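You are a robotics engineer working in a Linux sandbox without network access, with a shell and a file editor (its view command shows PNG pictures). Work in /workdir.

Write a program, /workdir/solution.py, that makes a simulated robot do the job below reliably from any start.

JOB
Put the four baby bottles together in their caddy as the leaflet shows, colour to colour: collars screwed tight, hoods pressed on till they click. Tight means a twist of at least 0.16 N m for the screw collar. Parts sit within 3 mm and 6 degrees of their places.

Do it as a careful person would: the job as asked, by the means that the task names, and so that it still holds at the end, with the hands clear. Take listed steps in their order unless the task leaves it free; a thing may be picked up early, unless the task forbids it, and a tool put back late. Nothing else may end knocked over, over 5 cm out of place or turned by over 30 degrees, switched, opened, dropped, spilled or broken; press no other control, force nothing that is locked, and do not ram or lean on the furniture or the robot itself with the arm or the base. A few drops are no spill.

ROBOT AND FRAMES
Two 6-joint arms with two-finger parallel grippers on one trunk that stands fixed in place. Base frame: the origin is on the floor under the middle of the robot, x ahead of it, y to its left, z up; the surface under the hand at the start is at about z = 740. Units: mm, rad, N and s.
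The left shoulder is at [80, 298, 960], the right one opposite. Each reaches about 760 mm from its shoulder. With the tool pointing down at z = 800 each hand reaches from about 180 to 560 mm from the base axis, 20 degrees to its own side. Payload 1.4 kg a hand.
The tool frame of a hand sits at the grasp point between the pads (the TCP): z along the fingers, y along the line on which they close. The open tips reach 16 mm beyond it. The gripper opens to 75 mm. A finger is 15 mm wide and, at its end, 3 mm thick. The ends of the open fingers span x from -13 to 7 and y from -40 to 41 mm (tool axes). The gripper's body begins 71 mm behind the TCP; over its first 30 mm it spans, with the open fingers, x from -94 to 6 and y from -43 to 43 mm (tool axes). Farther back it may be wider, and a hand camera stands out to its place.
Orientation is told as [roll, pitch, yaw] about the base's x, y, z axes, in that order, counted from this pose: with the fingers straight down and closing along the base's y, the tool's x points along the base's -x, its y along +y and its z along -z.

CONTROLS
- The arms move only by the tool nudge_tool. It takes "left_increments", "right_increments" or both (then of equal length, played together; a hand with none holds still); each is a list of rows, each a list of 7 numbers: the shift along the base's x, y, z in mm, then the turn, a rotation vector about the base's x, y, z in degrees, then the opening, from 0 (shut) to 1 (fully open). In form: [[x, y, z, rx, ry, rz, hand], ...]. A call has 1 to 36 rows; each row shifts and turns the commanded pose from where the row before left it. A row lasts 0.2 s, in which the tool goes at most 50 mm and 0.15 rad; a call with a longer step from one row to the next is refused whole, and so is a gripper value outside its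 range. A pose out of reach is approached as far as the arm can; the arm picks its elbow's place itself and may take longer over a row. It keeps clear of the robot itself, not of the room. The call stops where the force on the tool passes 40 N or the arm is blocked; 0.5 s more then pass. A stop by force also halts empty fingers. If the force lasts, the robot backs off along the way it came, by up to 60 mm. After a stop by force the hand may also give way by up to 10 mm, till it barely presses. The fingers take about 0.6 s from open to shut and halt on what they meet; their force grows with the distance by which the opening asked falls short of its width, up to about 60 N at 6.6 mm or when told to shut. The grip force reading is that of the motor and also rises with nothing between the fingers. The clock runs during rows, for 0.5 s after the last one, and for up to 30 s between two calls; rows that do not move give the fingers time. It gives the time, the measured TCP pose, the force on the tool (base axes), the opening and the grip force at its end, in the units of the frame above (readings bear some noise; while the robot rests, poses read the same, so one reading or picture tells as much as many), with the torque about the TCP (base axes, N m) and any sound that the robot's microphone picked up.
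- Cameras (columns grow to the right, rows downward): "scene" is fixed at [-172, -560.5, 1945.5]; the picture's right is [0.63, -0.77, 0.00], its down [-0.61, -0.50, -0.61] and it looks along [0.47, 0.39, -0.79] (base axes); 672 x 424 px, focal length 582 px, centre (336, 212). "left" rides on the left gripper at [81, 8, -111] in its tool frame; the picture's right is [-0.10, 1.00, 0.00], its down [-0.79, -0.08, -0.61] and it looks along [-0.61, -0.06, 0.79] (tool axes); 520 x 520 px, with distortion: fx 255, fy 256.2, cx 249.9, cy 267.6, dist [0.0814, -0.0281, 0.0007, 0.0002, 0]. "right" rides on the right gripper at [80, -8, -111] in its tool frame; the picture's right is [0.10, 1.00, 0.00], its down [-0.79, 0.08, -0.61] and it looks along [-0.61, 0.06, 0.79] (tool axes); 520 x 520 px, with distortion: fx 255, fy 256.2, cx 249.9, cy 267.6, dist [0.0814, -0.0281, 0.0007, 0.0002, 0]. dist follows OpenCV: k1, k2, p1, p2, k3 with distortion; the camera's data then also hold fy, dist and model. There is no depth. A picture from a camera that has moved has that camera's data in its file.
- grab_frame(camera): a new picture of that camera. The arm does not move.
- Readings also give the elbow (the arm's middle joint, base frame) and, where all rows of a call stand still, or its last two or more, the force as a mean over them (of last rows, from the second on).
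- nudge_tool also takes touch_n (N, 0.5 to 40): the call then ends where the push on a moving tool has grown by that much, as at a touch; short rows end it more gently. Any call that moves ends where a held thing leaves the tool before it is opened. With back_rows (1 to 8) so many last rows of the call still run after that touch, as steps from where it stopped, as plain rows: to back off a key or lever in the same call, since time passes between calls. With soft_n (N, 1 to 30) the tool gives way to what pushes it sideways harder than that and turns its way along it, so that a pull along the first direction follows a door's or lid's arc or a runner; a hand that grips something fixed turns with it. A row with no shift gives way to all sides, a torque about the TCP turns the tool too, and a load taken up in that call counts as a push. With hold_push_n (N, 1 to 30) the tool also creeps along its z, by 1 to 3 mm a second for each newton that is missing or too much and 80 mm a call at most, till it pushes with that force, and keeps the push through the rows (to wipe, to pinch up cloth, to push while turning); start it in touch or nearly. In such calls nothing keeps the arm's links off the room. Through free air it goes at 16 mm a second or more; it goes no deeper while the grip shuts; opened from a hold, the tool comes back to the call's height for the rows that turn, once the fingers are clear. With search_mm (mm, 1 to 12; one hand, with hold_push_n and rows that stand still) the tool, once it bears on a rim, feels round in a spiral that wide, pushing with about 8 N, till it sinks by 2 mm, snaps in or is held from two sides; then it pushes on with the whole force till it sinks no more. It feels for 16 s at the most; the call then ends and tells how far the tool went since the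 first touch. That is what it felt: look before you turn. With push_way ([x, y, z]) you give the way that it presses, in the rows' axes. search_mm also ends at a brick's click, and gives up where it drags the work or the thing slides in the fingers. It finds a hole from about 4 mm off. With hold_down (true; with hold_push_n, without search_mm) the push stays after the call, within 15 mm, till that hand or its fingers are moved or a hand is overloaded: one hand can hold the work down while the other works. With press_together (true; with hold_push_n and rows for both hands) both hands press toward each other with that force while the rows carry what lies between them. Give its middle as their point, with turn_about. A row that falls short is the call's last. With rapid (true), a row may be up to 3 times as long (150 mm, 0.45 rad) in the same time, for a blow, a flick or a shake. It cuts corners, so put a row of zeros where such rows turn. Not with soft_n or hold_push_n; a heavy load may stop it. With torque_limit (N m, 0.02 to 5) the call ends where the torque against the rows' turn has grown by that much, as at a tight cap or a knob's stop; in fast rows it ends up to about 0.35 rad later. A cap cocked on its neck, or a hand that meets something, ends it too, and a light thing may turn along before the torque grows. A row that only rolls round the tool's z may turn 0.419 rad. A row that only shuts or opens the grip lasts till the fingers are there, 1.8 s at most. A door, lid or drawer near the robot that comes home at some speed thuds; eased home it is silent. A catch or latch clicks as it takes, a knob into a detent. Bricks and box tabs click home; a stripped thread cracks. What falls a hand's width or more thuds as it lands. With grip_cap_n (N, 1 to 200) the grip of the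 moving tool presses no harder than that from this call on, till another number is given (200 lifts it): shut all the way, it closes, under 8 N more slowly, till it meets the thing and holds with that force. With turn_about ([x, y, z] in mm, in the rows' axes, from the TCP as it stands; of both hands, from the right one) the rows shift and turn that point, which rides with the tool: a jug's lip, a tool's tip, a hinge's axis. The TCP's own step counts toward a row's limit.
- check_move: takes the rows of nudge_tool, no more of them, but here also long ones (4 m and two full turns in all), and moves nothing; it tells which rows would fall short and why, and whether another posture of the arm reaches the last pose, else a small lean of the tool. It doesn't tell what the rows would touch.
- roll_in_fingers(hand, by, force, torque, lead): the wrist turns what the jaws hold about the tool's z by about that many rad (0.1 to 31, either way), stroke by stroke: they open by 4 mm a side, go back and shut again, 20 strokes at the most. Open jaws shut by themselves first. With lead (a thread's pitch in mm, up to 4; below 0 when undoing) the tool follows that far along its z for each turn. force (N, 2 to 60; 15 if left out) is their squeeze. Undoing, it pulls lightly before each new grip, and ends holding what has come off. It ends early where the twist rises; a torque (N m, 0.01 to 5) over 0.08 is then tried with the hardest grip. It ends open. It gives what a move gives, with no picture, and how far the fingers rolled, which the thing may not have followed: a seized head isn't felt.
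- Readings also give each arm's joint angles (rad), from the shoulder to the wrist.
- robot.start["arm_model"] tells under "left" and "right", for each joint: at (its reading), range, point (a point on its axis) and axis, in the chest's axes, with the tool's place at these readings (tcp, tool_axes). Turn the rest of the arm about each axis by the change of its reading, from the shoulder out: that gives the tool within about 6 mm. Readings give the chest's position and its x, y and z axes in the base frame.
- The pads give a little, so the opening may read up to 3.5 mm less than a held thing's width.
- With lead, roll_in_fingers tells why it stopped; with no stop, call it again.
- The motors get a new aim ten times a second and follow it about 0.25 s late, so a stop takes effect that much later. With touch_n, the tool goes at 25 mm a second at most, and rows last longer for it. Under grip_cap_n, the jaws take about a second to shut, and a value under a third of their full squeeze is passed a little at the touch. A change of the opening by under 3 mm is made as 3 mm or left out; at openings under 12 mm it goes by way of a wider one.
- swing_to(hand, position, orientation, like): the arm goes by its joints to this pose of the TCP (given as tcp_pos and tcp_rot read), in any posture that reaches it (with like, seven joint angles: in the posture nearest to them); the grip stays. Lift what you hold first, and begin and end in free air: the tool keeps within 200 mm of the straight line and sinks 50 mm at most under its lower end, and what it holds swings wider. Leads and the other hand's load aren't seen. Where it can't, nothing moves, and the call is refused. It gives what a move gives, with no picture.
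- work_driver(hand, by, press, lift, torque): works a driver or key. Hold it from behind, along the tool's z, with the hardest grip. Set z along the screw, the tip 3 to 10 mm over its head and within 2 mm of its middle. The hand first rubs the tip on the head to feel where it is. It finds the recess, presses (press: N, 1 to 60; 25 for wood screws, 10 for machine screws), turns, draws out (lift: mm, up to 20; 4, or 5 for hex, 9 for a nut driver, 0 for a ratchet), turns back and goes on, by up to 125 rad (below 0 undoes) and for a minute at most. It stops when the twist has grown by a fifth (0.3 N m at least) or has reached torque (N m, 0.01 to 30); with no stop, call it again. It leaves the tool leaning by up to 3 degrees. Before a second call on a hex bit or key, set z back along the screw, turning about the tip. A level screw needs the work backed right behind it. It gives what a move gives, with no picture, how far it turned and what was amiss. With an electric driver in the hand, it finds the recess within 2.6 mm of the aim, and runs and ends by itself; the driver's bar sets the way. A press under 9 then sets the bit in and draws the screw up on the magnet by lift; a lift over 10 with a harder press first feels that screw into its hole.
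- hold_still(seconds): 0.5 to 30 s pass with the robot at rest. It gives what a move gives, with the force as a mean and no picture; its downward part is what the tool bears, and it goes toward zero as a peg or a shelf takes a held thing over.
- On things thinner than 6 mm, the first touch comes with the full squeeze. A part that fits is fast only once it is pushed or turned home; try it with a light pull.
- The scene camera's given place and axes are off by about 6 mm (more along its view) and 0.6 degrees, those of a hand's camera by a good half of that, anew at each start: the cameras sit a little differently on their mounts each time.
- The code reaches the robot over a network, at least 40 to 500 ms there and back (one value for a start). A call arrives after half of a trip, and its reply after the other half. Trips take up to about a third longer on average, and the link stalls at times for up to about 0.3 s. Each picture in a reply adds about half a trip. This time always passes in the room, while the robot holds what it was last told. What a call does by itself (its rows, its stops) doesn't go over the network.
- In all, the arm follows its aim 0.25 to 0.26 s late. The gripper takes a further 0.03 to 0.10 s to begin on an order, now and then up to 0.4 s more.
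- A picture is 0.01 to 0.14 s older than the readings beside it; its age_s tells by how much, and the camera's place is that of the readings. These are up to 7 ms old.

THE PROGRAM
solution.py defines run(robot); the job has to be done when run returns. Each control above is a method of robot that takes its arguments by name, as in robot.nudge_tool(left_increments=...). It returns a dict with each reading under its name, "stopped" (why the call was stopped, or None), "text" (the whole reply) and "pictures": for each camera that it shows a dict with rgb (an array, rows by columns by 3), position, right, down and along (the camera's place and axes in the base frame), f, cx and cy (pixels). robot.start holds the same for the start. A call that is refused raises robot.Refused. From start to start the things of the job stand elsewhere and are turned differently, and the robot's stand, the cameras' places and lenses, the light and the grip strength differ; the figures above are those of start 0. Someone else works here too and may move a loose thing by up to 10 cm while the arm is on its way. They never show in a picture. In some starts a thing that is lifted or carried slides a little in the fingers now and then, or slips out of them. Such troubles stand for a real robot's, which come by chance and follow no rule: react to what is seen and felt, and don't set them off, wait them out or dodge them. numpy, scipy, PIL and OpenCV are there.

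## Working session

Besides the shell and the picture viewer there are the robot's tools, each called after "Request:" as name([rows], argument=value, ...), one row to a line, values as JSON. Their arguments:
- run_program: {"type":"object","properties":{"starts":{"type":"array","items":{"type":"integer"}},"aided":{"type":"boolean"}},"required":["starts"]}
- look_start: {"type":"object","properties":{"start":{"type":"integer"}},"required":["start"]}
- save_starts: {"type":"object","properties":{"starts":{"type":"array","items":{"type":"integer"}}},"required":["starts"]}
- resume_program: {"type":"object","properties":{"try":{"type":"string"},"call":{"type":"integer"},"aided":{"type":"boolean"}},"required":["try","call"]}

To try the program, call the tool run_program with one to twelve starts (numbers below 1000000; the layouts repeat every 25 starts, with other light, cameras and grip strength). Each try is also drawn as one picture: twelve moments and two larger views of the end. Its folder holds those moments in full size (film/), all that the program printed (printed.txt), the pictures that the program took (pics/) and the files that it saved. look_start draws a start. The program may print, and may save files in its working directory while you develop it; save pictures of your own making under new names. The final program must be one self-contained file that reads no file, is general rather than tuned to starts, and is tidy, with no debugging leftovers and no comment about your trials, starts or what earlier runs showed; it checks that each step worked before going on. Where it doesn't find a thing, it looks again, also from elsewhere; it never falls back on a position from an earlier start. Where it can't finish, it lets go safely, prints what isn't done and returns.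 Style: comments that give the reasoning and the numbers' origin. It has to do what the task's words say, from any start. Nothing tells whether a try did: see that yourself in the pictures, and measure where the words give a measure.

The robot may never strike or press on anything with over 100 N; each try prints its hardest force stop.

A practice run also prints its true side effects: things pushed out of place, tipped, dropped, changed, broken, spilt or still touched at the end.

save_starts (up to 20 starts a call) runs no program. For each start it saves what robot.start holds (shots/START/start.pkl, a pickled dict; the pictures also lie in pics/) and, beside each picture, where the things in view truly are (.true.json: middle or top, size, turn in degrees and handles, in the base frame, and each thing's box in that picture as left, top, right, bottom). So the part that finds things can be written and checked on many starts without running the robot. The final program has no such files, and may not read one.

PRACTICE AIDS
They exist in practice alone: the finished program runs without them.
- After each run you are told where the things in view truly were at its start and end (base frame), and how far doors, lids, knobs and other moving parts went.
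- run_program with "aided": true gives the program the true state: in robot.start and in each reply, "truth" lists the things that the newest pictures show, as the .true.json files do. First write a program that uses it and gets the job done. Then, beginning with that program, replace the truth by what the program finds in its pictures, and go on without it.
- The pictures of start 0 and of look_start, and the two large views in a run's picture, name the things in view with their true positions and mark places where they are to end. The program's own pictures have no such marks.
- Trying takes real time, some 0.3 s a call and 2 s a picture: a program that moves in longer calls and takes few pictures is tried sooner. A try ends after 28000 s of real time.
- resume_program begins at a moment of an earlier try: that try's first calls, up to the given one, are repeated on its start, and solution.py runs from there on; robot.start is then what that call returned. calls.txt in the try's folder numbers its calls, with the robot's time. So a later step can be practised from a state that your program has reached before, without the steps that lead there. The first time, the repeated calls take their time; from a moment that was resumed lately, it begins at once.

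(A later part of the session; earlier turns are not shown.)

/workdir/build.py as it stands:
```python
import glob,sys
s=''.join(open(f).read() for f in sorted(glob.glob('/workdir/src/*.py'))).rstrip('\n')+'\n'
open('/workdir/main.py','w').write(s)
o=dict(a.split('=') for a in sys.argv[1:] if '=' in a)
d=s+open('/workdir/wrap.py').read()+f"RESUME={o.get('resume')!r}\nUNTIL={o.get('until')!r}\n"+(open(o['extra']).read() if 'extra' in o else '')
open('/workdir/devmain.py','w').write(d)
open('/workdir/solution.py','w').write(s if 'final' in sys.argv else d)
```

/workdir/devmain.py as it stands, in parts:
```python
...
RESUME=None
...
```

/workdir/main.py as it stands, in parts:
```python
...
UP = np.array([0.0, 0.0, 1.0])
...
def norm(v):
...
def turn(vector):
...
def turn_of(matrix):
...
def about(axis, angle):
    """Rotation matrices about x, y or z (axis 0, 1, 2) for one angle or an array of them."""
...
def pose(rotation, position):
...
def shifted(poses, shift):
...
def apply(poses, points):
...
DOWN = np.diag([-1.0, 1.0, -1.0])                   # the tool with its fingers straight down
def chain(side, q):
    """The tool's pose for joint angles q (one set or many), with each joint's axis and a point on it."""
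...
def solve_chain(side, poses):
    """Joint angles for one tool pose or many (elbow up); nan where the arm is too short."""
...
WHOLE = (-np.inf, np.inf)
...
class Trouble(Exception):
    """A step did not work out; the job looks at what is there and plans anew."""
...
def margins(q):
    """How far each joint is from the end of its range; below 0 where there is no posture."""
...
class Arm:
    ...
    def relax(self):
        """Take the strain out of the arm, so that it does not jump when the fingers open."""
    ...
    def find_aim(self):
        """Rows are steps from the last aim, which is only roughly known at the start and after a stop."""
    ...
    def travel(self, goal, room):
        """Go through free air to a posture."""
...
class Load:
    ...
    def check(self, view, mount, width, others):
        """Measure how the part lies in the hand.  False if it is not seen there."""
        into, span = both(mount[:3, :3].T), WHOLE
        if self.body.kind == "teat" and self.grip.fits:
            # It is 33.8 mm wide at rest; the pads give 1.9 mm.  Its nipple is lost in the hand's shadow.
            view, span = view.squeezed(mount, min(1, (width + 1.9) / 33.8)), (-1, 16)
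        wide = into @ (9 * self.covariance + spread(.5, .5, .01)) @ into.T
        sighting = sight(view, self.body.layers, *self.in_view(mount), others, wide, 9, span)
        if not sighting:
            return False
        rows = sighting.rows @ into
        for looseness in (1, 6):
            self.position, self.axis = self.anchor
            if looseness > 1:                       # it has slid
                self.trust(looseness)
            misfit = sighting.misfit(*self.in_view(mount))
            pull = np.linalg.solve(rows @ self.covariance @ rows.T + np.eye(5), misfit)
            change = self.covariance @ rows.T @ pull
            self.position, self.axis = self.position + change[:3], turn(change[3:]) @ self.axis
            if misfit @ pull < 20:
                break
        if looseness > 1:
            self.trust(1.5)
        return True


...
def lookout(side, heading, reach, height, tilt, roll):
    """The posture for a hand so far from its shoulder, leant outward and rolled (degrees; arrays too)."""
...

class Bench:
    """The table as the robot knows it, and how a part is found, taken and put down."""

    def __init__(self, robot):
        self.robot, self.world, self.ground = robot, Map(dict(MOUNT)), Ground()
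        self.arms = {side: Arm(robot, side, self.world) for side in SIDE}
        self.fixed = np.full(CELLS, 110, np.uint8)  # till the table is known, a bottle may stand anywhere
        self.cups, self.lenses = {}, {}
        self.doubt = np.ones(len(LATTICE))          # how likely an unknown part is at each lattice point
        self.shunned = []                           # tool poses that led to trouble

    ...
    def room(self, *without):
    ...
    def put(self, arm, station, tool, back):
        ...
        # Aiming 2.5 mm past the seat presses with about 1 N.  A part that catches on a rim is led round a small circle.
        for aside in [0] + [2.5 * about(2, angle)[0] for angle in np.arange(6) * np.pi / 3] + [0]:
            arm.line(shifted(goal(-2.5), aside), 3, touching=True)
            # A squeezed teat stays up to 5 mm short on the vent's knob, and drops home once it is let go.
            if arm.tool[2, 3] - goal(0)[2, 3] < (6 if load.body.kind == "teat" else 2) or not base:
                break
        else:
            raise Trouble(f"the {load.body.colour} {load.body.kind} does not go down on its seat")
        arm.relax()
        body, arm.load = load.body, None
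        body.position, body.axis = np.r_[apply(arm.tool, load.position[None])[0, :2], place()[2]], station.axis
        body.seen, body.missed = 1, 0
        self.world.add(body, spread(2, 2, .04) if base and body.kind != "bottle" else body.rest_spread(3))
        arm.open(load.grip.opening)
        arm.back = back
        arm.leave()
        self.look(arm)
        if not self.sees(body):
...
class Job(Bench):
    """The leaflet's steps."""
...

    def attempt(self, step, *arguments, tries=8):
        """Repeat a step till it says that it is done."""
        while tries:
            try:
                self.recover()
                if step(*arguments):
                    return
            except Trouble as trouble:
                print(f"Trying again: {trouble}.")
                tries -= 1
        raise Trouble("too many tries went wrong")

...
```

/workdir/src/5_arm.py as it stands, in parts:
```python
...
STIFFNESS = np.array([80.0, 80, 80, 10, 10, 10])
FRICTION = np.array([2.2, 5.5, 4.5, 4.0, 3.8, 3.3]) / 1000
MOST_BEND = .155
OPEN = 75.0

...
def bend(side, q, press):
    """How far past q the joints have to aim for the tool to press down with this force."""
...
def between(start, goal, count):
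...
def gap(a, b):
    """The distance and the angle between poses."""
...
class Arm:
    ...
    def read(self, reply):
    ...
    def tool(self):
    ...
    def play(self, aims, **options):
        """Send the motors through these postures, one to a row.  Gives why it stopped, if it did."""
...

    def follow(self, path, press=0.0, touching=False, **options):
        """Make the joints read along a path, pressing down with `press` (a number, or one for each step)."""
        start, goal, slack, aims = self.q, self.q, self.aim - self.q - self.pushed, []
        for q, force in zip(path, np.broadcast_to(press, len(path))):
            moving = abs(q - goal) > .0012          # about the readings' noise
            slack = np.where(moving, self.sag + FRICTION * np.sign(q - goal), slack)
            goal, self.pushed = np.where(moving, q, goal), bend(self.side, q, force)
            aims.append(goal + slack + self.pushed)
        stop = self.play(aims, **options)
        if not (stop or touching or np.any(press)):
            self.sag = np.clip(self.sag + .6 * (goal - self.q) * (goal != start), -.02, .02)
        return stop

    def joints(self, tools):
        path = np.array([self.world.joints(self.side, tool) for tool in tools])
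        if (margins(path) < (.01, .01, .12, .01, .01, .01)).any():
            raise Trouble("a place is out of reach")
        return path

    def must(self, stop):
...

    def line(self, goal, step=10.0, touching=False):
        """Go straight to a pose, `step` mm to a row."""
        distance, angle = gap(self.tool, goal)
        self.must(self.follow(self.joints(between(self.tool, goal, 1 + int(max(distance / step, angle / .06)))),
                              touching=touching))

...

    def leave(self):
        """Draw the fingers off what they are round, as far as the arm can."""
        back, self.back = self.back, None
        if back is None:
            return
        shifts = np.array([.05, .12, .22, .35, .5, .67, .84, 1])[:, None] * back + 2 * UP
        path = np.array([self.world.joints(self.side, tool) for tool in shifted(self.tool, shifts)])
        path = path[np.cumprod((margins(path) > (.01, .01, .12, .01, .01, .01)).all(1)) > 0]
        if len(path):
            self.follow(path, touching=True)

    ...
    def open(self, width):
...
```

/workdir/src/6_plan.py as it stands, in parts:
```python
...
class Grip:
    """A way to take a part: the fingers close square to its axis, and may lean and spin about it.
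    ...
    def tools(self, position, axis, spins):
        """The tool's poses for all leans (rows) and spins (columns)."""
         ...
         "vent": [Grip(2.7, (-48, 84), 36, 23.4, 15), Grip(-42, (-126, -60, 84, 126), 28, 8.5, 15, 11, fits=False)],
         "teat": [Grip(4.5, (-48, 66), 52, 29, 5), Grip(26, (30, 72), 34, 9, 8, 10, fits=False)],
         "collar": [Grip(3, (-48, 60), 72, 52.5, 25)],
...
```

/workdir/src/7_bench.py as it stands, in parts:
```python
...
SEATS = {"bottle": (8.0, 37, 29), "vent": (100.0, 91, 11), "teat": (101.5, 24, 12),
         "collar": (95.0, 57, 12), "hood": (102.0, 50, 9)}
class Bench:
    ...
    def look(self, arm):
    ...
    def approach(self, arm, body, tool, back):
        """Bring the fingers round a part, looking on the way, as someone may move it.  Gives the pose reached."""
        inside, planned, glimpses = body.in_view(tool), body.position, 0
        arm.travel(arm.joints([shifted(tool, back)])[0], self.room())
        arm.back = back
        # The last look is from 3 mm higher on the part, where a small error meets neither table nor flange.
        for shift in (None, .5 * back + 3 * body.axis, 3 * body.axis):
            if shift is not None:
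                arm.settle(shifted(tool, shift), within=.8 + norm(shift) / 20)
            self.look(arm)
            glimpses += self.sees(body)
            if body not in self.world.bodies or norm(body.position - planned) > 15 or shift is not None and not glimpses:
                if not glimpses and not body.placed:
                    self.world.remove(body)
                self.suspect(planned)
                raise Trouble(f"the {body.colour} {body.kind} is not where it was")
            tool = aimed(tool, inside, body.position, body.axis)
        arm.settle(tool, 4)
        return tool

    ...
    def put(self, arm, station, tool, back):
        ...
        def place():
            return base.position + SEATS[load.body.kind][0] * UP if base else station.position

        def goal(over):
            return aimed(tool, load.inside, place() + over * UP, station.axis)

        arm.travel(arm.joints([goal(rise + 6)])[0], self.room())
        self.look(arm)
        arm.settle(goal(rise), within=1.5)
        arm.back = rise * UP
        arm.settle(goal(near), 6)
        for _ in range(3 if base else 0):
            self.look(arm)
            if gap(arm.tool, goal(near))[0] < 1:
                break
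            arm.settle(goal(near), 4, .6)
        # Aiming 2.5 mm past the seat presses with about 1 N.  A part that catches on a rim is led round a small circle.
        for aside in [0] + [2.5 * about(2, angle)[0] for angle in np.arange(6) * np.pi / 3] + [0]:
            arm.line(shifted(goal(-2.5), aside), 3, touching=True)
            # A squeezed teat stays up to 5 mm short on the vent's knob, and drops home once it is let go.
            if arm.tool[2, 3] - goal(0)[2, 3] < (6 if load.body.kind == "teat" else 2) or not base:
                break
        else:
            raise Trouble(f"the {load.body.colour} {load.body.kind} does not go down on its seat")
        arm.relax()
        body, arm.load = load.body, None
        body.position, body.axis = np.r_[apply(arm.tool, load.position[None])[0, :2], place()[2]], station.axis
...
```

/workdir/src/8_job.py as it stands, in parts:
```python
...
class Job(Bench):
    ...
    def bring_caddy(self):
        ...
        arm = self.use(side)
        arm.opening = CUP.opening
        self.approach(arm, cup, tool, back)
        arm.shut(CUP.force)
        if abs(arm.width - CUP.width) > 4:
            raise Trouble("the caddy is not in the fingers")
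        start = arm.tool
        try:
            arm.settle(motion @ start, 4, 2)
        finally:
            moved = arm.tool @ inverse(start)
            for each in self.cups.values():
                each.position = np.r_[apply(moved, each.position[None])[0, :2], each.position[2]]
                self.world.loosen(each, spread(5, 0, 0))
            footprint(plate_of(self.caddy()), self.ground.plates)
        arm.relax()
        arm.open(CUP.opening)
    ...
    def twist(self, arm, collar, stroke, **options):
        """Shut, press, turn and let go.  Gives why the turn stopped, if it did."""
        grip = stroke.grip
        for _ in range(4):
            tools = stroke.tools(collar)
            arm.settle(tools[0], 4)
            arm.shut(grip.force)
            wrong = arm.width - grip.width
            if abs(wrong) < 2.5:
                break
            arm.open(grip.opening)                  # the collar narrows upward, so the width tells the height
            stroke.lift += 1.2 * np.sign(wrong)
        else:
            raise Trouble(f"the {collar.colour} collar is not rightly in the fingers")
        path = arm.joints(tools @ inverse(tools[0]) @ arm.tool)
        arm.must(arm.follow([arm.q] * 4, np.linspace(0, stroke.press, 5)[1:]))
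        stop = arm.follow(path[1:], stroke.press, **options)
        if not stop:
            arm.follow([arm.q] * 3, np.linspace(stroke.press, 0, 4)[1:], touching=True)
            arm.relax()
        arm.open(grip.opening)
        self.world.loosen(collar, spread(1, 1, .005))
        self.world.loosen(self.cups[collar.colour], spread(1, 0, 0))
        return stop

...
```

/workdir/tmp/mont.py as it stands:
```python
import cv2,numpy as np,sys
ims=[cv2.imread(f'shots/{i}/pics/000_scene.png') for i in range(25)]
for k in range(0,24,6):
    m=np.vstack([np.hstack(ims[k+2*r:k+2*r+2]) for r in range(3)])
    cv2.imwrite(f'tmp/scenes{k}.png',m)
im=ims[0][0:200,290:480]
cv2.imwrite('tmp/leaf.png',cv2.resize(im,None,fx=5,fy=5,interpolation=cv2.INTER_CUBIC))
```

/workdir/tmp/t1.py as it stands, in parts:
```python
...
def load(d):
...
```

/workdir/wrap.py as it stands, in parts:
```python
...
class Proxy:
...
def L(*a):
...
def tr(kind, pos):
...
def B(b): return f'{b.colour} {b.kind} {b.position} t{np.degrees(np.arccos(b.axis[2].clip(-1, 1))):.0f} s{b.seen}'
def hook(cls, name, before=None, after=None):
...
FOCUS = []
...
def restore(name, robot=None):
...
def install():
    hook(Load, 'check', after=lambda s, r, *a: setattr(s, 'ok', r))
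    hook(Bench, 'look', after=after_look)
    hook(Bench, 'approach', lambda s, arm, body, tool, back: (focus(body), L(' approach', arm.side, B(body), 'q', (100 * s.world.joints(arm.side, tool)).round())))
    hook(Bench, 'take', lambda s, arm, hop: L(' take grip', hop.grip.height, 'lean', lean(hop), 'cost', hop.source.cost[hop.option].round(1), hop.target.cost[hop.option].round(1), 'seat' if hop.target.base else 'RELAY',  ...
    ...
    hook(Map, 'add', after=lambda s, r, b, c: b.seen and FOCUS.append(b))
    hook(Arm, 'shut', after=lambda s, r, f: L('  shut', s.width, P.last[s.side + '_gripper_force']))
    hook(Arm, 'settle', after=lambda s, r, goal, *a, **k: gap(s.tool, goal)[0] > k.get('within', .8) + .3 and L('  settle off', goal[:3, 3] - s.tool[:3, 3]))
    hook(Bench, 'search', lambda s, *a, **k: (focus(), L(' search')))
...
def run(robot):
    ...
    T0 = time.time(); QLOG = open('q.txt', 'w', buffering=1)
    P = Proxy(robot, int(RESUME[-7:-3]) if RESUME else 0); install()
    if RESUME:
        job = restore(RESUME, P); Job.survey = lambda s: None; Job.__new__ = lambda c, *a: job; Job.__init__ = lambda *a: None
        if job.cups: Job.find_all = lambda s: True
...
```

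```bash
cd /workdir; python3 - <<'E'
import re
def sub(f,a,b,n=1):
    s=open(f).read(); assert s.count(a)>=1,(f,a); open(f,'w').write(s.replace(a,b) if n==0 else s.replace(a,b,n))
f='src/5_arm.py'
sub(f,'''FRICTION = np.array([2.2, 5.5, 4.5, 4.0, 3.8, 3.3]) / 1000
MOST_BEND = .155
''','''FRICTION = np.array([2.7, 7.5, 4.5, 4.0, 4.2, 4.0]) / 1000
MOST_BEND = .157
# An aim that rocks ever less leaves each joint in the middle of its band.  The first swing goes up.
ROCKING = np.outer([2.2, -1.9, 1.6, -1.3, 1, -.7, 0], FRICTION * (1, -1, 1, -1, 1, 1))
''')
s=open(f).read()
a=s.index('    def follow(');b=s.index('    def joints(')
s=s[:a]+'''    def follow(self, path, press=0.0, **options):
        """Make the joints read along a path, pressing down with `press` (a number, or one for each step)."""
        goal, slack, aims = self.q, self.aim - self.q - self.pushed, []
        for q, force in zip(path, np.broadcast_to(press, len(path))):
            moving = abs(q - goal) > .0016          # one step of the joints' encoders
            slack = np.where(moving, self.sag + FRICTION * np.sign(q - goal), slack)
            goal, self.pushed = np.where(moving, q, goal), bend(self.side, q, force)
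            aims.append(goal + slack + self.pushed)
        return self.play(aims, **options)

'''+s[b:]
a=s.index('    def line(');b=s.index('    def leave(')
s=s[:a]+'''    def straight(self, goal, step):
        """The postures on a straight way to a pose, `step` mm to a row."""
        distance, angle = gap(self.tool, goal)
        return self.joints(between(self.tool, goal, 1 + int(max(distance / step, angle / .06))))

    def line(self, goal, step=10.0):
        self.must(self.follow(self.straight(goal, step)))

    def near(self, goal, sideways, height):
        error = self.tool[:3, 3] - goal[:3, 3]
        return norm(error[:2]) < sideways and abs(error[2]) < height and gap(self.tool, goal)[1] < .015

    def settle(self, goal, sideways=1.3, height=1.3, step=8.0):
        """Go to a pose through free air, and try again till the readings agree.  Each try scatters by 0.6 mm."""
        for _ in range(5):
            if self.near(goal, sideways, height):
                break
            path = self.straight(goal, step)
            self.must(self.play(np.vstack([path, path[-1] + ROCKING]) + self.sag))
            self.sag = np.clip(self.sag + .5 * (path[-1] - self.q), -.02, .02)

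'''+s[b:]
s=s.replace('self.follow(path, touching=True)','self.follow(path)')
open(f,'w').write(s)
f='src/7_bench.py'
sub(f,'arm.settle(shifted(tool, shift), within=.8 + norm(shift) / 20)','arm.settle(shifted(tool, shift), 2 + norm(shift) / 20, 2.5 + norm(shift) / 20)')
sub(f,'arm.settle(tool, 4)','arm.settle(tool, step=4)')
sub(f,'''        arm.settle(goal(rise), within=1.5)
        arm.back = rise * UP
        arm.settle(goal(near), 6)
        for _ in range(3 if base else 0):
            self.look(arm)
            if gap(arm.tool, goal(near))[0] < 1:
                break
            arm.settle(goal(near), 4, .6)
''','''        arm.settle(goal(rise), 2, 3)
        arm.back = rise * UP
        arm.settle(goal(near), 1.5, 3)
        for _ in range(3 if base else 0):
            self.look(arm)
            if arm.near(goal(near), .8, 3):
                break
            arm.settle(goal(near), .6, 3)
''')
sub(f,', 3, touching=True)',', 3)',0)
f='src/8_job.py'
sub(f,', touching=True)',')',0)
sub(f,'arm.settle(motion @ start, 4, 2)','arm.line(motion @ start, 4)')
sub(f,'arm.settle(tools[0], 4)','arm.settle(tools[0], step=4)')
sub('src/6_plan.py','Grip(4.5, (-48, 66), 52, 29, 5)','Grip(4.5, (-48, 66), 52, 27, 10)')
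f='wrap.py'
sub(f,"""after=lambda s, r, goal, *a, **k: gap(s.tool, goal)[0] > k.get('within', .8) + .3 and L('  settle off', goal[:3, 3] - s.tool[:3, 3]))""",
"""lambda s, *a, **k: setattr(P, 'n0', P.n), lambda s, r, goal, *a, **k: P.n > P.n0 + 2 and L('  settle', P.n - P.n0, 'off', s.tool[:3, 3] - goal[:3, 3]))
    hook(Arm, 'relax', lambda s: s.load and L('  down', apply(s.tool, s.load.position[None])[0] - (FOCUS[0].position + SEATS[s.load.body.kind][0] * UP if FOCUS else 0)))
    hook(Job, 'twist', after=lambda s, r, arm, collar, st, **k: L('  twist', r, k, 'lift', st.lift, B(collar), tr('collar', collar.position)))
    hook(Arm, 'follow', after=lambda s, r, path, press=0, **k: np.any(press) and L('  press', np.max(press), len(path), 'F', P.last[s.side + '_force'], 'M', P.last[s.side + '_moment'], 'tcp', s.tool[:3, 3], 'w', s.width))""")
sub(f,"""    P = Proxy(robot, int(RESUME[-7:-3]) if RESUME else 0); install()
    if RESUME:
        job = restore(RESUME, P);""","""    pick = None
    if RESUME and robot.start['clock'] > 1:
        def off(f):
            j = restore(f)
            return sum(norm(a.q - np.delete(np.array(robot.start[k + '_joint angles']), 2)) for k, a in j.arms.items())
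        pick = min(('/workdir/runs/%s/ck%04d.pk' % (r.split(':')[0], int(r.split(':')[1])) for r in RESUME.split(',')), key=off)
    P = Proxy(robot, int(pick[-7:-3]) if pick else 0); install()
    if pick:
        job = restore(pick, P);""")
E
python3 build.py resume=028_start12:334,028_start0:479
```

```text
(no output)
```

Request:
resume_program(try="028_start12", call=334, aided=true)

```text
start 12: the program ran to its end; ended at 1333 s after 353 calls; force stops 0; side effects: none; picture: runs/034_start12/film.png
truly, at the start (base frame, mm): bottle caddy middle [482.0, -90.0, 756.0], turned -90.0 degrees; baby bottle middle [360.0, -39.0, 790.0], turned -79.0 degrees; vent tube middle [544.0, -555.0, 753.0], turned -76.0 degrees; teat middle [272.0, -315.0, 760.0], turned -85.0 degrees; baby bottle middle [355.0, 74.0, 790.0], turned -128.0 degrees; vent tube middle [456.0, -559.0, 753.0], turned -66.0 degrees; teat middle [541.0, -379.0, 760.0], turned 64.0 degrees; baby bottle middle [674.0, 293.0, 790.0], turned 121.0 degrees; vent tube middle [341.0, -315.0, 753.0], turned 74.0 degrees; teat middle [398.0, -237.0, 760.0], turned 39.0 degrees; baby bottle middle [402.0, 231.0, 790.0], turned 36.0 degrees; vent tube middle [267.0, -540.0, 753.0], turned -174.0 degrees; teat middle [593.0, -269.0, 760.0], turned 96.0 degrees; screw collar middle [253.0, -389.0, 749.0], turned -17.0 degrees; bottle hood middle [292.0, 360.0, 764.0], turned -180.0 degrees; screw collar middle [261.0, -33.0, 749.0], turned 122.0 degrees
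truly, at the end (base frame, mm): bottle caddy middle [482.0, -90.0, 756.0], turned -90.0 degrees; baby bottle middle [483.0, 34.0, 798.0], turned -78.0 degrees; vent tube middle [484.0, -212.0, 816.0], turned 175.0 degrees; teat middle [484.0, -212.0, 870.0], turned -61.0 degrees; baby bottle middle [483.0, -48.0, 798.0], turned -150.0 degrees; vent tube middle [484.0, -48.0, 816.0], turned 56.0 degrees; teat middle [485.0, -129.0, 870.0], turned 95.0 degrees; baby bottle middle [483.0, -130.0, 798.0], turned 61.0 degrees; vent tube middle [483.0, 35.0, 816.0], turned 127.0 degrees; teat middle [483.0, 35.0, 870.0], turned 70.0 degrees; baby bottle middle [483.0, -213.0, 798.0], turned -8.0 degrees; vent tube middle [484.0, -129.0, 816.0], turned 67.0 degrees; teat middle [494.0, -40.0, 874.0], turned 103.0 degrees; screw collar middle [253.0, -389.0, 749.0], turned -17.0 degrees; bottle hood middle [292.0, 360.0, 764.0], turned -180.0 degrees; screw collar middle [261.0, -33.0, 749.0], turned 122.0 degrees
Trying again: the tan teat does not go down on its seat.
Trying again: the tan teat is not where it was.
Trying again: a teat is missing.
Trying again: a teat is missing.
Trying again: a teat is missing.
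Trying again: a teat is missing.
Trying again: a teat is missing.
Trying again: a teat is missing.
Giving up: too many tries went wrong.
Not done on the teal bottle: collar, hood.
Not done on the pink bottle: teat, collar, hood.
Not done on the yellow bottle: collar, hood.
Not done on the purple bottle: collar, hood.
END calls 687 clock 1333 real 413 wait 350
```

```bash
cd /workdir; ./lg 034_start12 334 520
```

```text
 334 547 == fit bottle real 0 wait 0
 334 547 == fit vent real 0 wait 0
 334 547 == fit teat real 0 wait 0
 334 547 take grip 4.5 lean 12.0 cost 0.0 0.0 seat [489.8 -129.8 849.6]
 334 547 approach right tan teat [549. -379.5 740.3] t0 s19 q [-16. 101. 117. 74. 157. -2.]
 336 556 look r n3 | +tan teat [548.9 -379.5 740.3] t0 s20 T [-7.9 0.5 -0.3] tilt 0
 338 560 look r n3 | +tan teat [548.9 -379.5 740.3] t0 s21 T [-7.9 0.5 -0.3] tilt 0
 340 564 look r n3 | +tan teat [548.9 -379.6 740.3] t0 s22 T [-7.9 0.6 -0.3] tilt 0
 342 569 shut 27.7 4.9
 344 571 look r n1 load ok in [1.2 -0. 20.] a-12.1 w25.4 at [547.8 -380. 759.7] T [-6.8 -0. 0.3] tilt 0 | Xtan teat [548.9 -379.6 740.3] t0 s22 T [-7.9 -0.4 19.7] tilt 0
 344 571 put q [39. 74. 122. 97. 157. 1.]
 346 576 look r n5 load ok in [0.8 0.1 20.8] a-11.2 w25.4 at [488.6 -126. 883.1] T [-6. -0. -0.1] tilt 1 | +yellow bottle [489.6 -130. 748.3] t0 s7 T [-6.6 0. -0.3] tilt 0
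 349 582 look r n5 load ok in [1.4 -0. 19.9] a-12.7 w25.4 at [489.1 -131.5 861.2] T [-5.4 1.5 -0.2] tilt 1 | +yellow bottle [489.5 -130.2 748.4] t0 s8 T [-6.5 0.2 -0.4] tilt 0
 354 595 settle 5 off [0.5 -0.7 0.8]
 355 595 look r n5 load ok in [1.5 -0. 20.] a-12.9 w25.4 at [490.6 -131.4 862.8] T [-5.9 0.4 -0.8] tilt 1 | +yellow bottle [489.5 -130.3 748.4] t1 s9 T [-6.5 0.3 -0.4] tilt 0
 359 606 settle 4 off [0.3 -0.3 0.8]
 360 606 look r n5 load ok in [1.4 -0. 19.9] a-12.7 w25.4 at [489.2 -130.8 862.4] T [-5.6 0.7 -0.4] tilt 1 | +yellow bottle [489.5 -130.4 748.4] t1 s10 T [-6.5 0.4 -0.4] tilt 0
 368 620 TROUBLE the tan teat does not go down on its seat
 370 623 look r n5 load ok in [0.8 0.1 20.6] a-11.4 w25.4 at [491.2 -129.4 882.4] T [-6.2 0.4 -0.4] tilt 0 | +yellow bottle [489.5 -130.5 748.5] t1 s11 T [-6.5 0.5 -0.5] tilt 0
 370 623 put q [90. 91. 137. 65. 157. -1.]
 372 629 look r n2 load ok in [1.1 -0.1 20.] a-12.2 w25.4 at [351.2 59.7 762.] T [-4.7 0.9 -0.] tilt 2
 376 639 down [355. 60.5 739.2]
 380 644 look r n4 | +tan teat [356. 61.3 740.] t0 s2 T [-5. -0.3 -0.] tilt 0
 380 644 == fit teat real 60 wait 56
 380 644 take grip 4.5 lean 12.0 cost 0.0 0.0 seat [489.4 -130.6 850.]
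 380 644 approach right tan teat [356. 61.3 740.] t0 s2 q [89. 91. 136. 66. 156. -1.]
 382 646 look r n3 | +tan teat [356. 61.3 740.] t0 s3 T [-5. -0.3 -0.] tilt 0
 384 650 look r n3 | +tan teat [355.9 61.3 740.1] t0 s4 T [-4.9 -0.3 -0.1] tilt 0
 386 654 look r n2 | +tan teat [355.9 61.2 740.2] t0 s5 T [-4.9 -0.2 -0.2] tilt 0
 388 660 shut 27.7 9.7
 390 662 look r n2 load ok in [3.8 -0.1 21.9] a-10.3 w24.4 at [354.6 59.1 757.3] T [-5.6 0.9 0.7] tilt 0 | Xtan teat [355.9 61.2 740.2] t0 s5 T [-6.9 -1.2 17.8] tilt 0
 390 662 put q [38. 74. 122. 97. 157. 0.]
 392 666 look r n5 load ok in [4. 0.2 22.5] a-11.2 w24.4 at [490.6 -132.2 882.2] T [-5.9 1.1 -0.2] tilt 1 | +yellow bottle [489.4 -130.6 748.5] t1 s12 T [-6.4 0.6 -0.5] tilt 0
 395 672 look r n5 load ok in [4.4 -0.1 21.7] a-12.1 w24.4 at [490. -131.4 860.8] T [-5.4 1.4 -0.8] tilt 1 | +yellow bottle [489.4 -130.6 748.5] t1 s13 T [-6.4 0.6 -0.5] tilt 0
 398 678 look r n5 load ok in [4.3 -0.2 21.7] a-11.6 w24.4 at [489.1 -130.4 863.1] T [-5.1 1.4 -0.1] tilt 0 | +yellow bottle [489.3 -130.7 748.5] t1 s14 T [-6.3 0.7 -0.5] tilt 0
 399 682 down [-0.6 1.8 0.4]
 403 687 look r n5 | -yellow bottle [489.1 -130.6 748.5] t1 s14 T [-6.1 0.6 -0.5] tilt 0 | +tan teat [489.9 -129.4 851.2] t0 s2 T [-4.9 0.4 -1.2] tilt 0
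 403 687 == fit teat real 83 wait 76
 403 687 seated True [0.8 1.2 102.7] tan teat [489.9 -129.4 851.2] t0 s2
 403 687 == fit teat real 83 wait 76
 403 687 take grip 4.5 lean 6.0 cost 0.1 0.0 seat [490.2 -213.1 849.2]
 403 687 approach right tan teat [278.6 -316.5 740.3] t0 s16 q [-7. 27. 252. 26. 158. 7.]
 405 693 look r n5 | +tan teat [278.7 -316.5 740.3] t0 s17 T [-6.7 1.5 -0.3] tilt 0
 407 696 look r n5 | +tan teat [278.7 -316.5 740.3] t0 s18 T [-6.7 1.5 -0.3] tilt 0
 409 700 look r n4 | +tan teat [278.7 -316.4 740.4] t0 s19 T [-6.7 1.4 -0.4] tilt 0
 411 706 shut 27.7 5.4
 413 708 look r n5 load ok in [1.6 -0. 21.7] a-6.2 w26.1 at [280.5 -316.7 759.6] T [-7.5 1.7 0.4] tilt 0 | Xtan teat [278.7 -316.4 740.4] t0 s19 T [-5.7 1.4 19.6] tilt 0
 413 708 put q [21. 76. 121. 107. 157. -4.]
 415 713 look r n7 load ok in [2. 0. 22.] a-5.5 w26.1 at [489.1 -211.8 875.9] T [-5.8 0.9 0.1] tilt 1 | +purple bottle [490.2 -213.1 747.7] t0 s30 T [-7.2 0.1 0.3] tilt 0
 418 721 settle 3 off [-1.3 0. -0.9]
 420 724 look r n7 load ok in [1.9 0. 21.9] a-5.3 w26.1 at [490. -212.3 862.6] T [-6. 1.3 -0.6] tilt 0 | +purple bottle [490.2 -213.1 747.7] t0 s31 T [-7.2 0.1 0.3] tilt 0
 421 727 down [-0.6 0.6 1.7]
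 425 732 look r n8 | -purple bottle [490.2 -213.1 747.7] t0 s31 T [-7.2 0.1 0.3] tilt 0 | +tan teat [490.3 -212.3 850.] t1 s2 T [-6.3 0.3 0.] tilt 0
 425 732 == fit teat real 106 wait 97
 425 732 seated True [0.1 0.8 102.3] tan teat [490.3 -212.3 850.] t1 s2
 425 732 == fit teat real 106 wait 97
 425 732 take grip 4.5 lean 24.0 cost 0.1 0.1 seat [488.2 34.4 850.1]
 425 732 approach right tan teat [404.9 -237.5 740.4] t0 s38 q [20. 43. 230. -0. 160. 7.]
 427 738 look r n7 | +tan teat [404.9 -237.5 740.4] t0 s39 T [-6.9 0.5 -0.4] tilt 0
 429 742 look r n6 | +tan teat [404.9 -237.5 740.4] t0 s40 T [-6.9 0.5 -0.4] tilt 0
 431 746 look r n5 | -tan teat [404.9 -237.5 740.4] t0 s40 T [-6.9 0.5 -0.4] tilt 0
 433 751 shut 28.1 4.8
 435 753 look r n4 load ok in [6.1 0.1 22.6] a-24.4 w25.1 at [405.1 -238.3 759.8] T [-6.1 1.3 1.2] tilt 0 | Xtan teat [404.9 -237.5 740.4] t0 s40 T [-5.9 0.5 20.6] tilt 0
 435 753 put q [67. 90. 97. 86. 158. 3.]
 437 758 look r n3 load ok in [3.8 1.3 27.2] a-22.9 w25.1 at [487.9 37.1 876.3] T [-7.3 -3. 3.7] tilt 1 | +teal bottle [488.2 34.8 748.5] t1 s27 T [-6.2 -0.8 -0.5] tilt 0
 441 767 look r n2 load ok in [4.7 1. 27.3] a-27.0 w25.1 at [487.3 34.2 862.4] T [-6.6 -2. 3.6] tilt 1 | -teal bottle [488.2 34.9 748.5] t1 s27 T [-6.2 -0.9 -0.5] tilt 0
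 443 770 look r n2 load ok in [4.9 0.8 26.8] a-26.9 w25.1 at [486.9 35.1 859.3] T [-8.8 -1.7 3.7] tilt 3 | -teal bottle [488.2 34.9 748.5] t1 s27 T [-6.2 -0.9 -0.5] tilt 0
 446 776 look r n2 load ok in [4.7 0.8 27.2] a-26.9 w25.1 at [487.9 34.8 860.2] T [-8.9 -2.5 3.8] tilt 3 | -teal bottle [488.2 34.9 748.5] t1 s27 T [-6.2 -0.9 -0.5] tilt 0
 449 782 down [3.4 0.5 6.2]
 453 787 look r n3 | -teal bottle [488.7 35. 748.5] t1 s27 T [-5.7 -1. -0.5] tilt 0 | +tan teat [487.9 34.9 850.9] t1 s2 T [-4.9 0.1 -0.9] tilt 0
 453 787 == fit teat real 140 wait 128
 453 787 seated True [-0.8 -0.2 102.4] tan teat [487.9 34.9 850.9] t1 s2
 453 787 == fit teat real 140 wait 128
 453 787 take grip 4.5 lean 30.0 cost 0.2 0.2 seat [489.3 -47.6 849.4]
 453 787 approach right tan teat [600.1 -268.5 740.2] t0 s52 q [2. 95. 135. 37. 133. -44.]
 455 792 look r n2 | +tan teat [600.1 -268.5 740.2] t0 s53 T [-7.1 -0.5 -0.2] tilt 0
 457 795 look r n3 | +tan teat [600.1 -268.5 740.2] t0 s54 T [-7.1 -0.5 -0.2] tilt 0
 460 802 look r n1 | +tan teat [600.1 -268.5 740.2] t0 s55 T [-7.1 -0.5 -0.2] tilt 0
 463 810 shut 28.1 4.8
 465 811 look r n1 load ok in [7. -0.1 21.4] a-28.4 w25.7 at [597.6 -268.9 755.3] T [-6.9 0.8 0.7] tilt 1 | Xtan teat [600.1 -268.5 740.2] t0 s55 T [-9.5 0.5 15.8] tilt 1
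 465 811 put q [54. 59. 154. 49. 159. 3.]
 467 816 look r n4 load ok in [8.2 0.1 21.8] a-31.4 w25.7 at [488.9 -46.9 875.4] T [-5.6 1.8 1.6] tilt 2 | +pink bottle [489.6 -48.2 747.9] t0 s44 T [-6.6 0.2 0.1] tilt 0
 471 825 look r n4 load ok in [6.9 0.3 22.4] a-28.7 w25.7 at [491.4 -47.3 862.] T [-7.5 -0.8 1.1] tilt 3 | +pink bottle [489.8 -48.3 747.9] t0 s45 T [-6.8 0.3 0.1] tilt 0
 476 838 settle 5 off [1.5 1.3 0.7]
 477 838 look r n4 load ok in [6.8 0.2 22.] a-28.1 w25.7 at [490.9 -46.4 862.2] T [-5.9 0.4 0.8] tilt 0 | +pink bottle [489.9 -48.3 747.9] t0 s46 T [-6.9 0.3 0.1] tilt 0
 482 851 settle 5 off [0.4 -0.3 1.5]
 483 851 look r n4 load ok in [6.6 0.6 22.8] a-28.1 w25.7 at [491. -48.2 862.7] T [-7.3 0.2 1.3] tilt 1 | +pink bottle [490. -48.3 747.8] t0 s47 T [-7. 0.3 0.2] tilt 0
 487 862 settle 4 off [-0.3 -0.4 -0.7]
 490 867 down [6.8 3.8 5.8]
 494 872 look r n4 | +pink bottle [490. -48.4 747.8] t0 s48 T [-7. 0.4 0.2] tilt 0 | -tan teat [496.3 -43.7 849.3] t0 s1 T [-9.2 2.1 6.] tilt 21
 494 872 == fit teat real 193 wait 179
 494 872 search
 496 876 look r n5
 498 880 look r n6
 500 886 look r n4
 502 891 look r n7
 504 895 look r n7
 506 899 look r n9
 506 899 == fit teat real 206 wait 189
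 506 899 take grip 4.5 lean 24.0 cost 0.1 0.1 seat [490. -48.3 849.4]
 506 899 approach right tan teat [510.5 -27.2 847.8] t3 s2 q [52. 84. 108. 83. 142. -21.]
 508 904 look r n3 | -tan teat [510.5 -27.1 847.8] t3 s2 T [-23.5 -14.5 7.6] tilt 21
 510 908 look r n3 | -tan teat [510.5 -27.1 847.8] t3 s2 T [-23.5 -14.5 7.6] tilt 21
 510 908 TROUBLE the tan teat is not where it was
 511 911 == fit teat real 211 wait 193
 511 911 search
 513 915 look r n4
 516 926 look l n1
 519 937 look r n2
```

```bash
cd /workdir; ./py mont.py 034_start12 2 360 437 483 494
```

```text
(no output)
```

View /workdir/tmp/a.png

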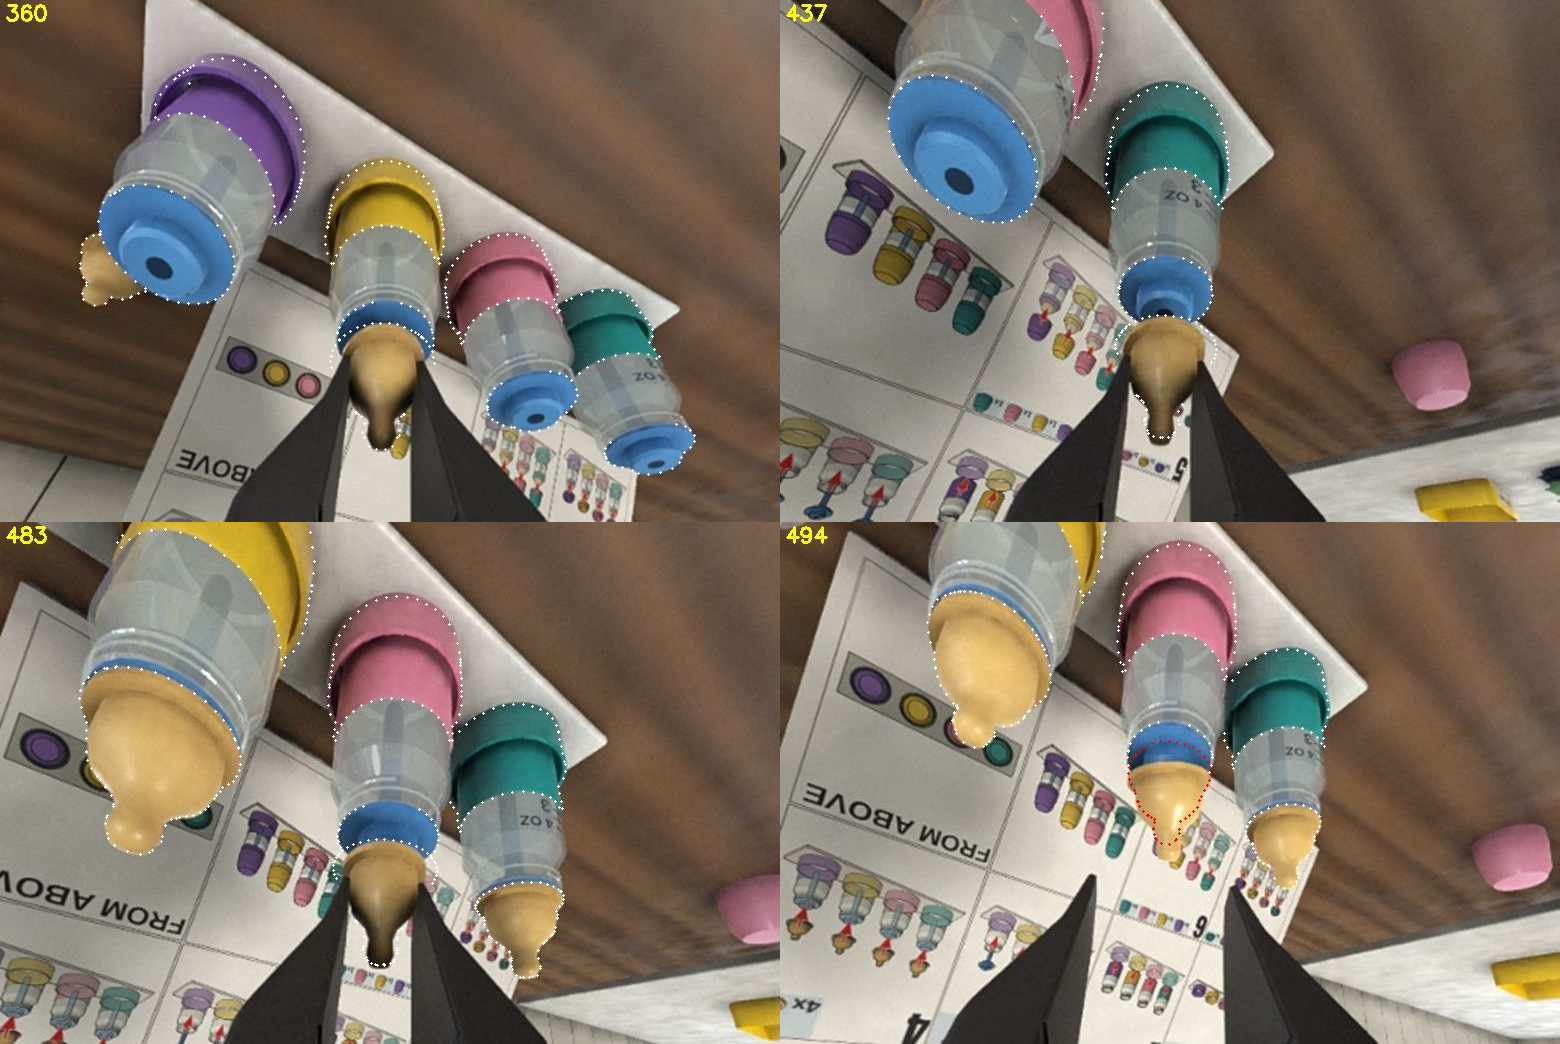

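```bash
cd /workdir; cat > ed.py <<'E'
def sub(f,a,b,n=1):
    f=f if '.' in f else __import__('glob').glob('/workdir/src/%s_*.py'%f)[0]
    s=open(f).read(); assert s.count(a)>=1,(f,a); open(f,'w').write(s.replace(a,b) if n==0 else s.replace(a,b,n))
def span(f,a,b,t):
    "replace from a up to (not incl.) b"
    f=f if '.' in f else __import__('glob').glob('/workdir/src/%s_*.py'%f)[0]
    s=open(f).read();i=s.index(a);j=s.index(b,i+1) if b else len(s);open(f,'w').write(s[:i]+t+s[j:])
E
python3 - <<'E'
from ed import *
span('7','        arm.settle(goal(near), 1.5, 3)','        arm.relax()\n        body, arm.load','''        arm.settle(goal(near), 1.5, 3)
        if base and load.body.kind == "teat":       # squeezed, it is too narrow for the vent's knob
            arm.open(30)
        for aside in ASIDES:
            for _ in range(3 if base else 0):
                self.look(arm)
                if arm.near(shifted(goal(near), aside), 1, 3):
                    break
                arm.settle(shifted(goal(near), aside), .8, 3)
            # Aiming 3 mm past the seat presses with about 1 N.
            arm.line(shifted(arm.tool, (goal(-3)[2, 3] - arm.tool[2, 3]) * UP), 3)
            if not base or arm.tool[2, 3] - goal(0)[2, 3] < 2.5:
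                break
            arm.line(shifted(arm.tool, (goal(near)[2, 3] - arm.tool[2, 3]) * UP), 4)
        else:
            raise Trouble(f"the {load.body.colour} {load.body.kind} does not go down on its seat")
''')
sub('7','''

class Bench:''','''# A part that catches on a rim is lifted and tried again: in the middle, then round it.
ASIDES = 1.8 * np.array([(0, 0, 0), (0, 0, 0), (1, 0, 0), (-1, 0, 0), (0, 1, 0), (0, -1, 0)])


class Bench:''')
sub('6','''        rows = sighting.rows @ into
''','''        if span != WHOLE:                           # the squeezed outline is only roughly known
            sighting.rows, sighting.values = sighting.rows / 2, sighting.values / 2
        rows = sighting.rows @ into
''')
sub('wrap.py',"    hook(Job, 'twist',","    hook(Arm, 'line', after=lambda s, r, *a, **k: s.load and FOCUS and L('  line', apply(s.tool, s.load.position[None])[0] - (FOCUS[0].position + SEATS[s.load.body.kind][0] * UP), 'w', s.width))\n    hook(Job, 'twist',")
span('wrap.py',"    hook(Arm, 'relax'","    hook(Arm, 'line'","")
sub('8','def attempt(self, step, *arguments, tries=8)','def attempt(self, step, *arguments, tries=4)')
E
python3 build.py resume=028_start12:334,028_start0:479
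```

```text
(no output)
```

Request:
resume_program(try="028_start12", call=334, aided=true)

```text
start 12: the program ran to its end; ended at 924 s after 182 calls; force stops 0; side effects: none; picture: runs/035_start12/film.png
truly, at the start (base frame, mm): bottle caddy middle [482.0, -90.0, 756.0], turned -90.0 degrees; baby bottle middle [360.0, -39.0, 790.0], turned -79.0 degrees; vent tube middle [544.0, -555.0, 753.0], turned -76.0 degrees; teat middle [272.0, -315.0, 760.0], turned -85.0 degrees; baby bottle middle [355.0, 74.0, 790.0], turned -128.0 degrees; vent tube middle [456.0, -559.0, 753.0], turned -66.0 degrees; teat middle [541.0, -379.0, 760.0], turned 64.0 degrees; baby bottle middle [674.0, 293.0, 790.0], turned 121.0 degrees; vent tube middle [341.0, -315.0, 753.0], turned 74.0 degrees; teat middle [398.0, -237.0, 760.0], turned 39.0 degrees; baby bottle middle [402.0, 231.0, 790.0], turned 36.0 degrees; vent tube middle [267.0, -540.0, 753.0], turned -174.0 degrees; teat middle [593.0, -269.0, 760.0], turned 96.0 degrees; screw collar middle [253.0, -389.0, 749.0], turned -17.0 degrees; bottle hood middle [292.0, 360.0, 764.0], turned -180.0 degrees; screw collar middle [261.0, -33.0, 749.0], turned 122.0 degrees
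truly, at the end (base frame, mm): bottle caddy middle [482.0, -90.0, 756.0], turned -90.0 degrees; baby bottle middle [482.0, 34.0, 798.0], turned -78.0 degrees; teat middle [483.0, -214.0, 870.0], turned -59.0 degrees; baby bottle middle [482.0, -48.0, 798.0], turned -150.0 degrees; vent tube middle [482.0, -49.0, 816.0], turned 59.0 degrees; teat middle [484.0, -130.0, 870.0], turned 99.0 degrees; baby bottle middle [483.0, -130.0, 798.0], turned 62.0 degrees; teat middle [481.0, 33.0, 870.0], turned 59.0 degrees; baby bottle middle [483.0, -213.0, 798.0], turned -8.0 degrees; teat middle [482.0, -50.0, 870.0], turned 104.0 degrees; bottle hood middle [292.0, 360.0, 764.0], turned -180.0 degrees; screw collar middle [261.0, -33.0, 749.0], turned 122.0 degrees; bottle hood middle [453.0, 353.0, 764.0], turned -81.0 degrees; bottle hood middle [341.0, -129.0, 764.0], turned -52.0 degrees; screw collar middle [675.0, -389.0, 749.0], turned 159.0 degrees; bottle hood middle [244.0, 173.0, 764.0], turned 172.0 degrees
Trying again: the fingers closed to 31 mm on the tan teat.
Trying again: the right arm stopped: out of reach.
Trying again: the right arm stopped: out of reach.
Trying again: the right arm stopped: out of reach.
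Trying again: the right arm stopped: out of reach.
Giving up: too many tries went wrong.
Not done on the teal bottle: collar, hood.
Not done on the pink bottle: collar, hood.
Not done on the yellow bottle: collar, hood.
Not done on the purple bottle: collar, hood.
END calls 516 clock 924 real 189 wait 172
```

```bash
cd /workdir; ./lg 035_start12 334 520 'line|shut|TROU|seated|!!|settle|take|put|approach'; grep -n -i "reach" runs/035_start12/calls.txt | head -3 | cut -c1-400
```

```text
 334 547 take grip 4.5 lean 12.0 cost 0.0 0.0 seat [489.8 -129.8 849.6]
 334 547 approach right tan teat [549. -379.5 740.3] t0 s19 q [-16. 101. 117. 74. 157. -2.]
 345 577 settle 5 off [-1.8 -0.3 -1.3]
 346 579 shut 27.4 9.9
 347 582 line [1.5 0.2 -81.5] w 25.4
 348 582 put q [39. 74. 122. 97. 158. 1.]
 357 603 settle 3 off [0.4 -0.4 0.7]
 361 611 settle 3 off [-0.2 0.2 -0.1]
 366 622 settle 4 off [-0.5 -0.2 0.3]
 367 624 line [3.8 0.8 2.8] w 30.4
 368 626 line [4.3 0.9 11.9] w 30.4
 374 641 settle 5 off [1.1 -0.2 0.1]
 380 652 line [-0.2 0.1 -3.4] w 30.4
 384 657 seated True [0.2 0.6 102.1] tan teat [489.7 -130. 850.6] t0 s2
 384 657 take grip 4.5 lean 6.0 cost 0.1 0.0 seat [490.5 -213.1 849.1]
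 384 657 approach right tan teat [278.9 -316.3 740.3] t0 s16 q [-8. 27. 252. 26. 159. 6.]
 392 676 shut 27.4 4.6
 393 678 line [2. 0.2 -80.4] w 25.4
 394 678 put q [21. 76. 121. 107. 157. -4.]
 407 706 line [0.5 0.2 -0.8] w 30.4
 411 711 seated True [-1.2 -1.5 102.9] tan teat [489.7 -214.3 850.5] t0 s2
 411 711 take grip 4.5 lean 24.0 cost 0.1 0.1 seat [488.9 34.4 850.]
 411 711 approach right tan teat [405.3 -237.4 740.4] t0 s37 q [20. 42. 230. -0. 161. 7.]
 419 729 shut 29.0 9.2
 420 730 line [0.1 0. -80.9] w 25.7
 421 730 put q [67. 89. 97. 85. 158. 3.]
 426 745 settle 3 off [-0.5 -0.6 -1.3]
 433 760 settle 4 off [0.1 -0.2 0.2]
 439 773 settle 5 off [1.3 0.8 1.1]
 443 782 settle 3 off [-0.1 -0. 1.5]
 444 784 line [3.1 1. 2.4] w 29.4
 448 788 seated True [-2.3 -1.4 102.] tan teat [487.4 33.1 850.3] t1 s2
 448 788 take grip 4.5 lean 30.0 cost 0.2 0.2 seat [490. -47.5 849.4]
 448 788 approach right tan teat [600.6 -268.5 740.2] t0 s52 q [1. 95. 135. 37. 133. -44.]
 460 817 settle 5 off [-0.2 -0.2 -1.4]
 461 820 shut 27.4 5.4
 462 822 line [-1.7 -1.2 -83.3] w 25.4
 463 822 put q [54. 59. 154. 49. 158. 3.]
 468 835 settle 3 off [0.8 0.3 -1.2]
 475 848 line [4.1 1.6 0.7] w 30.0
 479 853 seated False [-2.4 -1.9 102.8] tan teat [488.3 -49. 850.7] t0 s2
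 479 853 take grip 4.5 lean 18.0 cost 0.1 0.1 seat [490.7 -47. 849.4]
 479 853 approach right tan teat [488.3 -49. 850.7] t0 s2 q [54. 77. 118. 87. 157. 2.]
 487 871 shut 31.4 13.1
 487 871 TROUBLE the fingers closed to 31 mm on the tan teat
 490 876 seated True [-2. -1.4 102.2] tan teat [488.7 -48.5 850.] t0 s5
 490 876 take grip 3 lean 18.0 cost 0.1 0.1 seat [490.7 -47.1 842.9]
 490 876 approach right pink collar [268.4 -32.7 740.] t1 s16 q [93. 45. 222. 16. 160. 15.]
 495 888 !! None ["right hand out of reach, approached as far as the arm can: row 4 (row 4: the arm would meet the robot's body; short by 8.0 mm and 0.0 rad)"]
 495 888 TROUBLE the right arm stopped: out of reach
 496 891 take grip 3 lean 18.0 cost 0.1 0.1 seat [490.7 -47.1 842.9]
 496 891 approach right pink collar [268.4 -32.7 740.] t0 s18 q [93. 45. 222. 15. 161. 15.]
 502 900 !! None ["right hand out of reach, approached as far as the arm can: row 3 (row 3: the arm would meet the robot's body; short by 6.0 mm and 0.0 rad)"]
 502 900 TROUBLE the right arm stopped: out of reach
 503 903 take grip 3 lean 18.0 cost 0.1 0.1 seat [490.7 -47.1 842.9]
 503 903 approach right pink collar [268.4 -32.7 740.] t0 s20 q [93. 45. 222. 15. 161. 15.]
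 509 912 !! None ["right hand out of reach, approached as far as the arm can: row 4 (row 4: the arm would meet the robot's body; short by 7.0 mm and 0.0 rad)"]
 509 912 TROUBLE the right arm stopped: out of reach
 510 915 take grip 3 lean 18.0 cost 0.1 0.1 seat [490.7 -47.1 842.9]
 510 915 approach right pink collar [268.5 -32.7 740.1] t0 s22 q [93. 45. 223. 15. 161. 15.]
 516 924 !! None ["right hand out of reach, approached as far as the arm can: row 4 (row 4: the arm would meet the robot's body; short by 7.0 mm and 0.0 rad)"]
 516 924 TROUBLE the right arm stopped: out of reach
 516 924 TROUBLE too many tries went wrong
```

```bash
cd /workdir; cat > tmp/x1.py <<'E'
def work(s):
    arm=s.arms['right'];out=[];rng=np.random.default_rng(int(abs(arm.q[0])*1e4))
    arm.travel(lookout('right',-20,400,930,10,0),s.room());arm.find_aim();T0=chain('right',arm.aim)[0]
    while len(out)<650:
        p=np.array([rng.uniform(200,380),rng.uniform(-400,230),rng.choice([rng.uniform(745,800),rng.uniform(745,1020)])])
        a=rng.uniform(0,7);t=abs(rng.normal(0,.55));h=np.arctan2(p[1]+300,p[0]-60)
        R=turn(t*np.array([np.cos(a),np.sin(a),0]))@about(2,h+rng.uniform(-2,2))@DOWN
        T=pose(R,p);q=solve_chain('right',T)
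        if not (margins(q)>.05).all():continue
        row=np.r_[p-T0[:3,3],np.degrees(turn_of(R@T0[:3,:3].T)),1]
        r=P.robot.check_move(right_increments=[row.tolist()]);out.append((q,r['text']))
    pickle.dump(out,open('out.pkl','wb'))
Job.work=work
E
python3 build.py extra=tmp/x1.py
```

```text
(no output)
```

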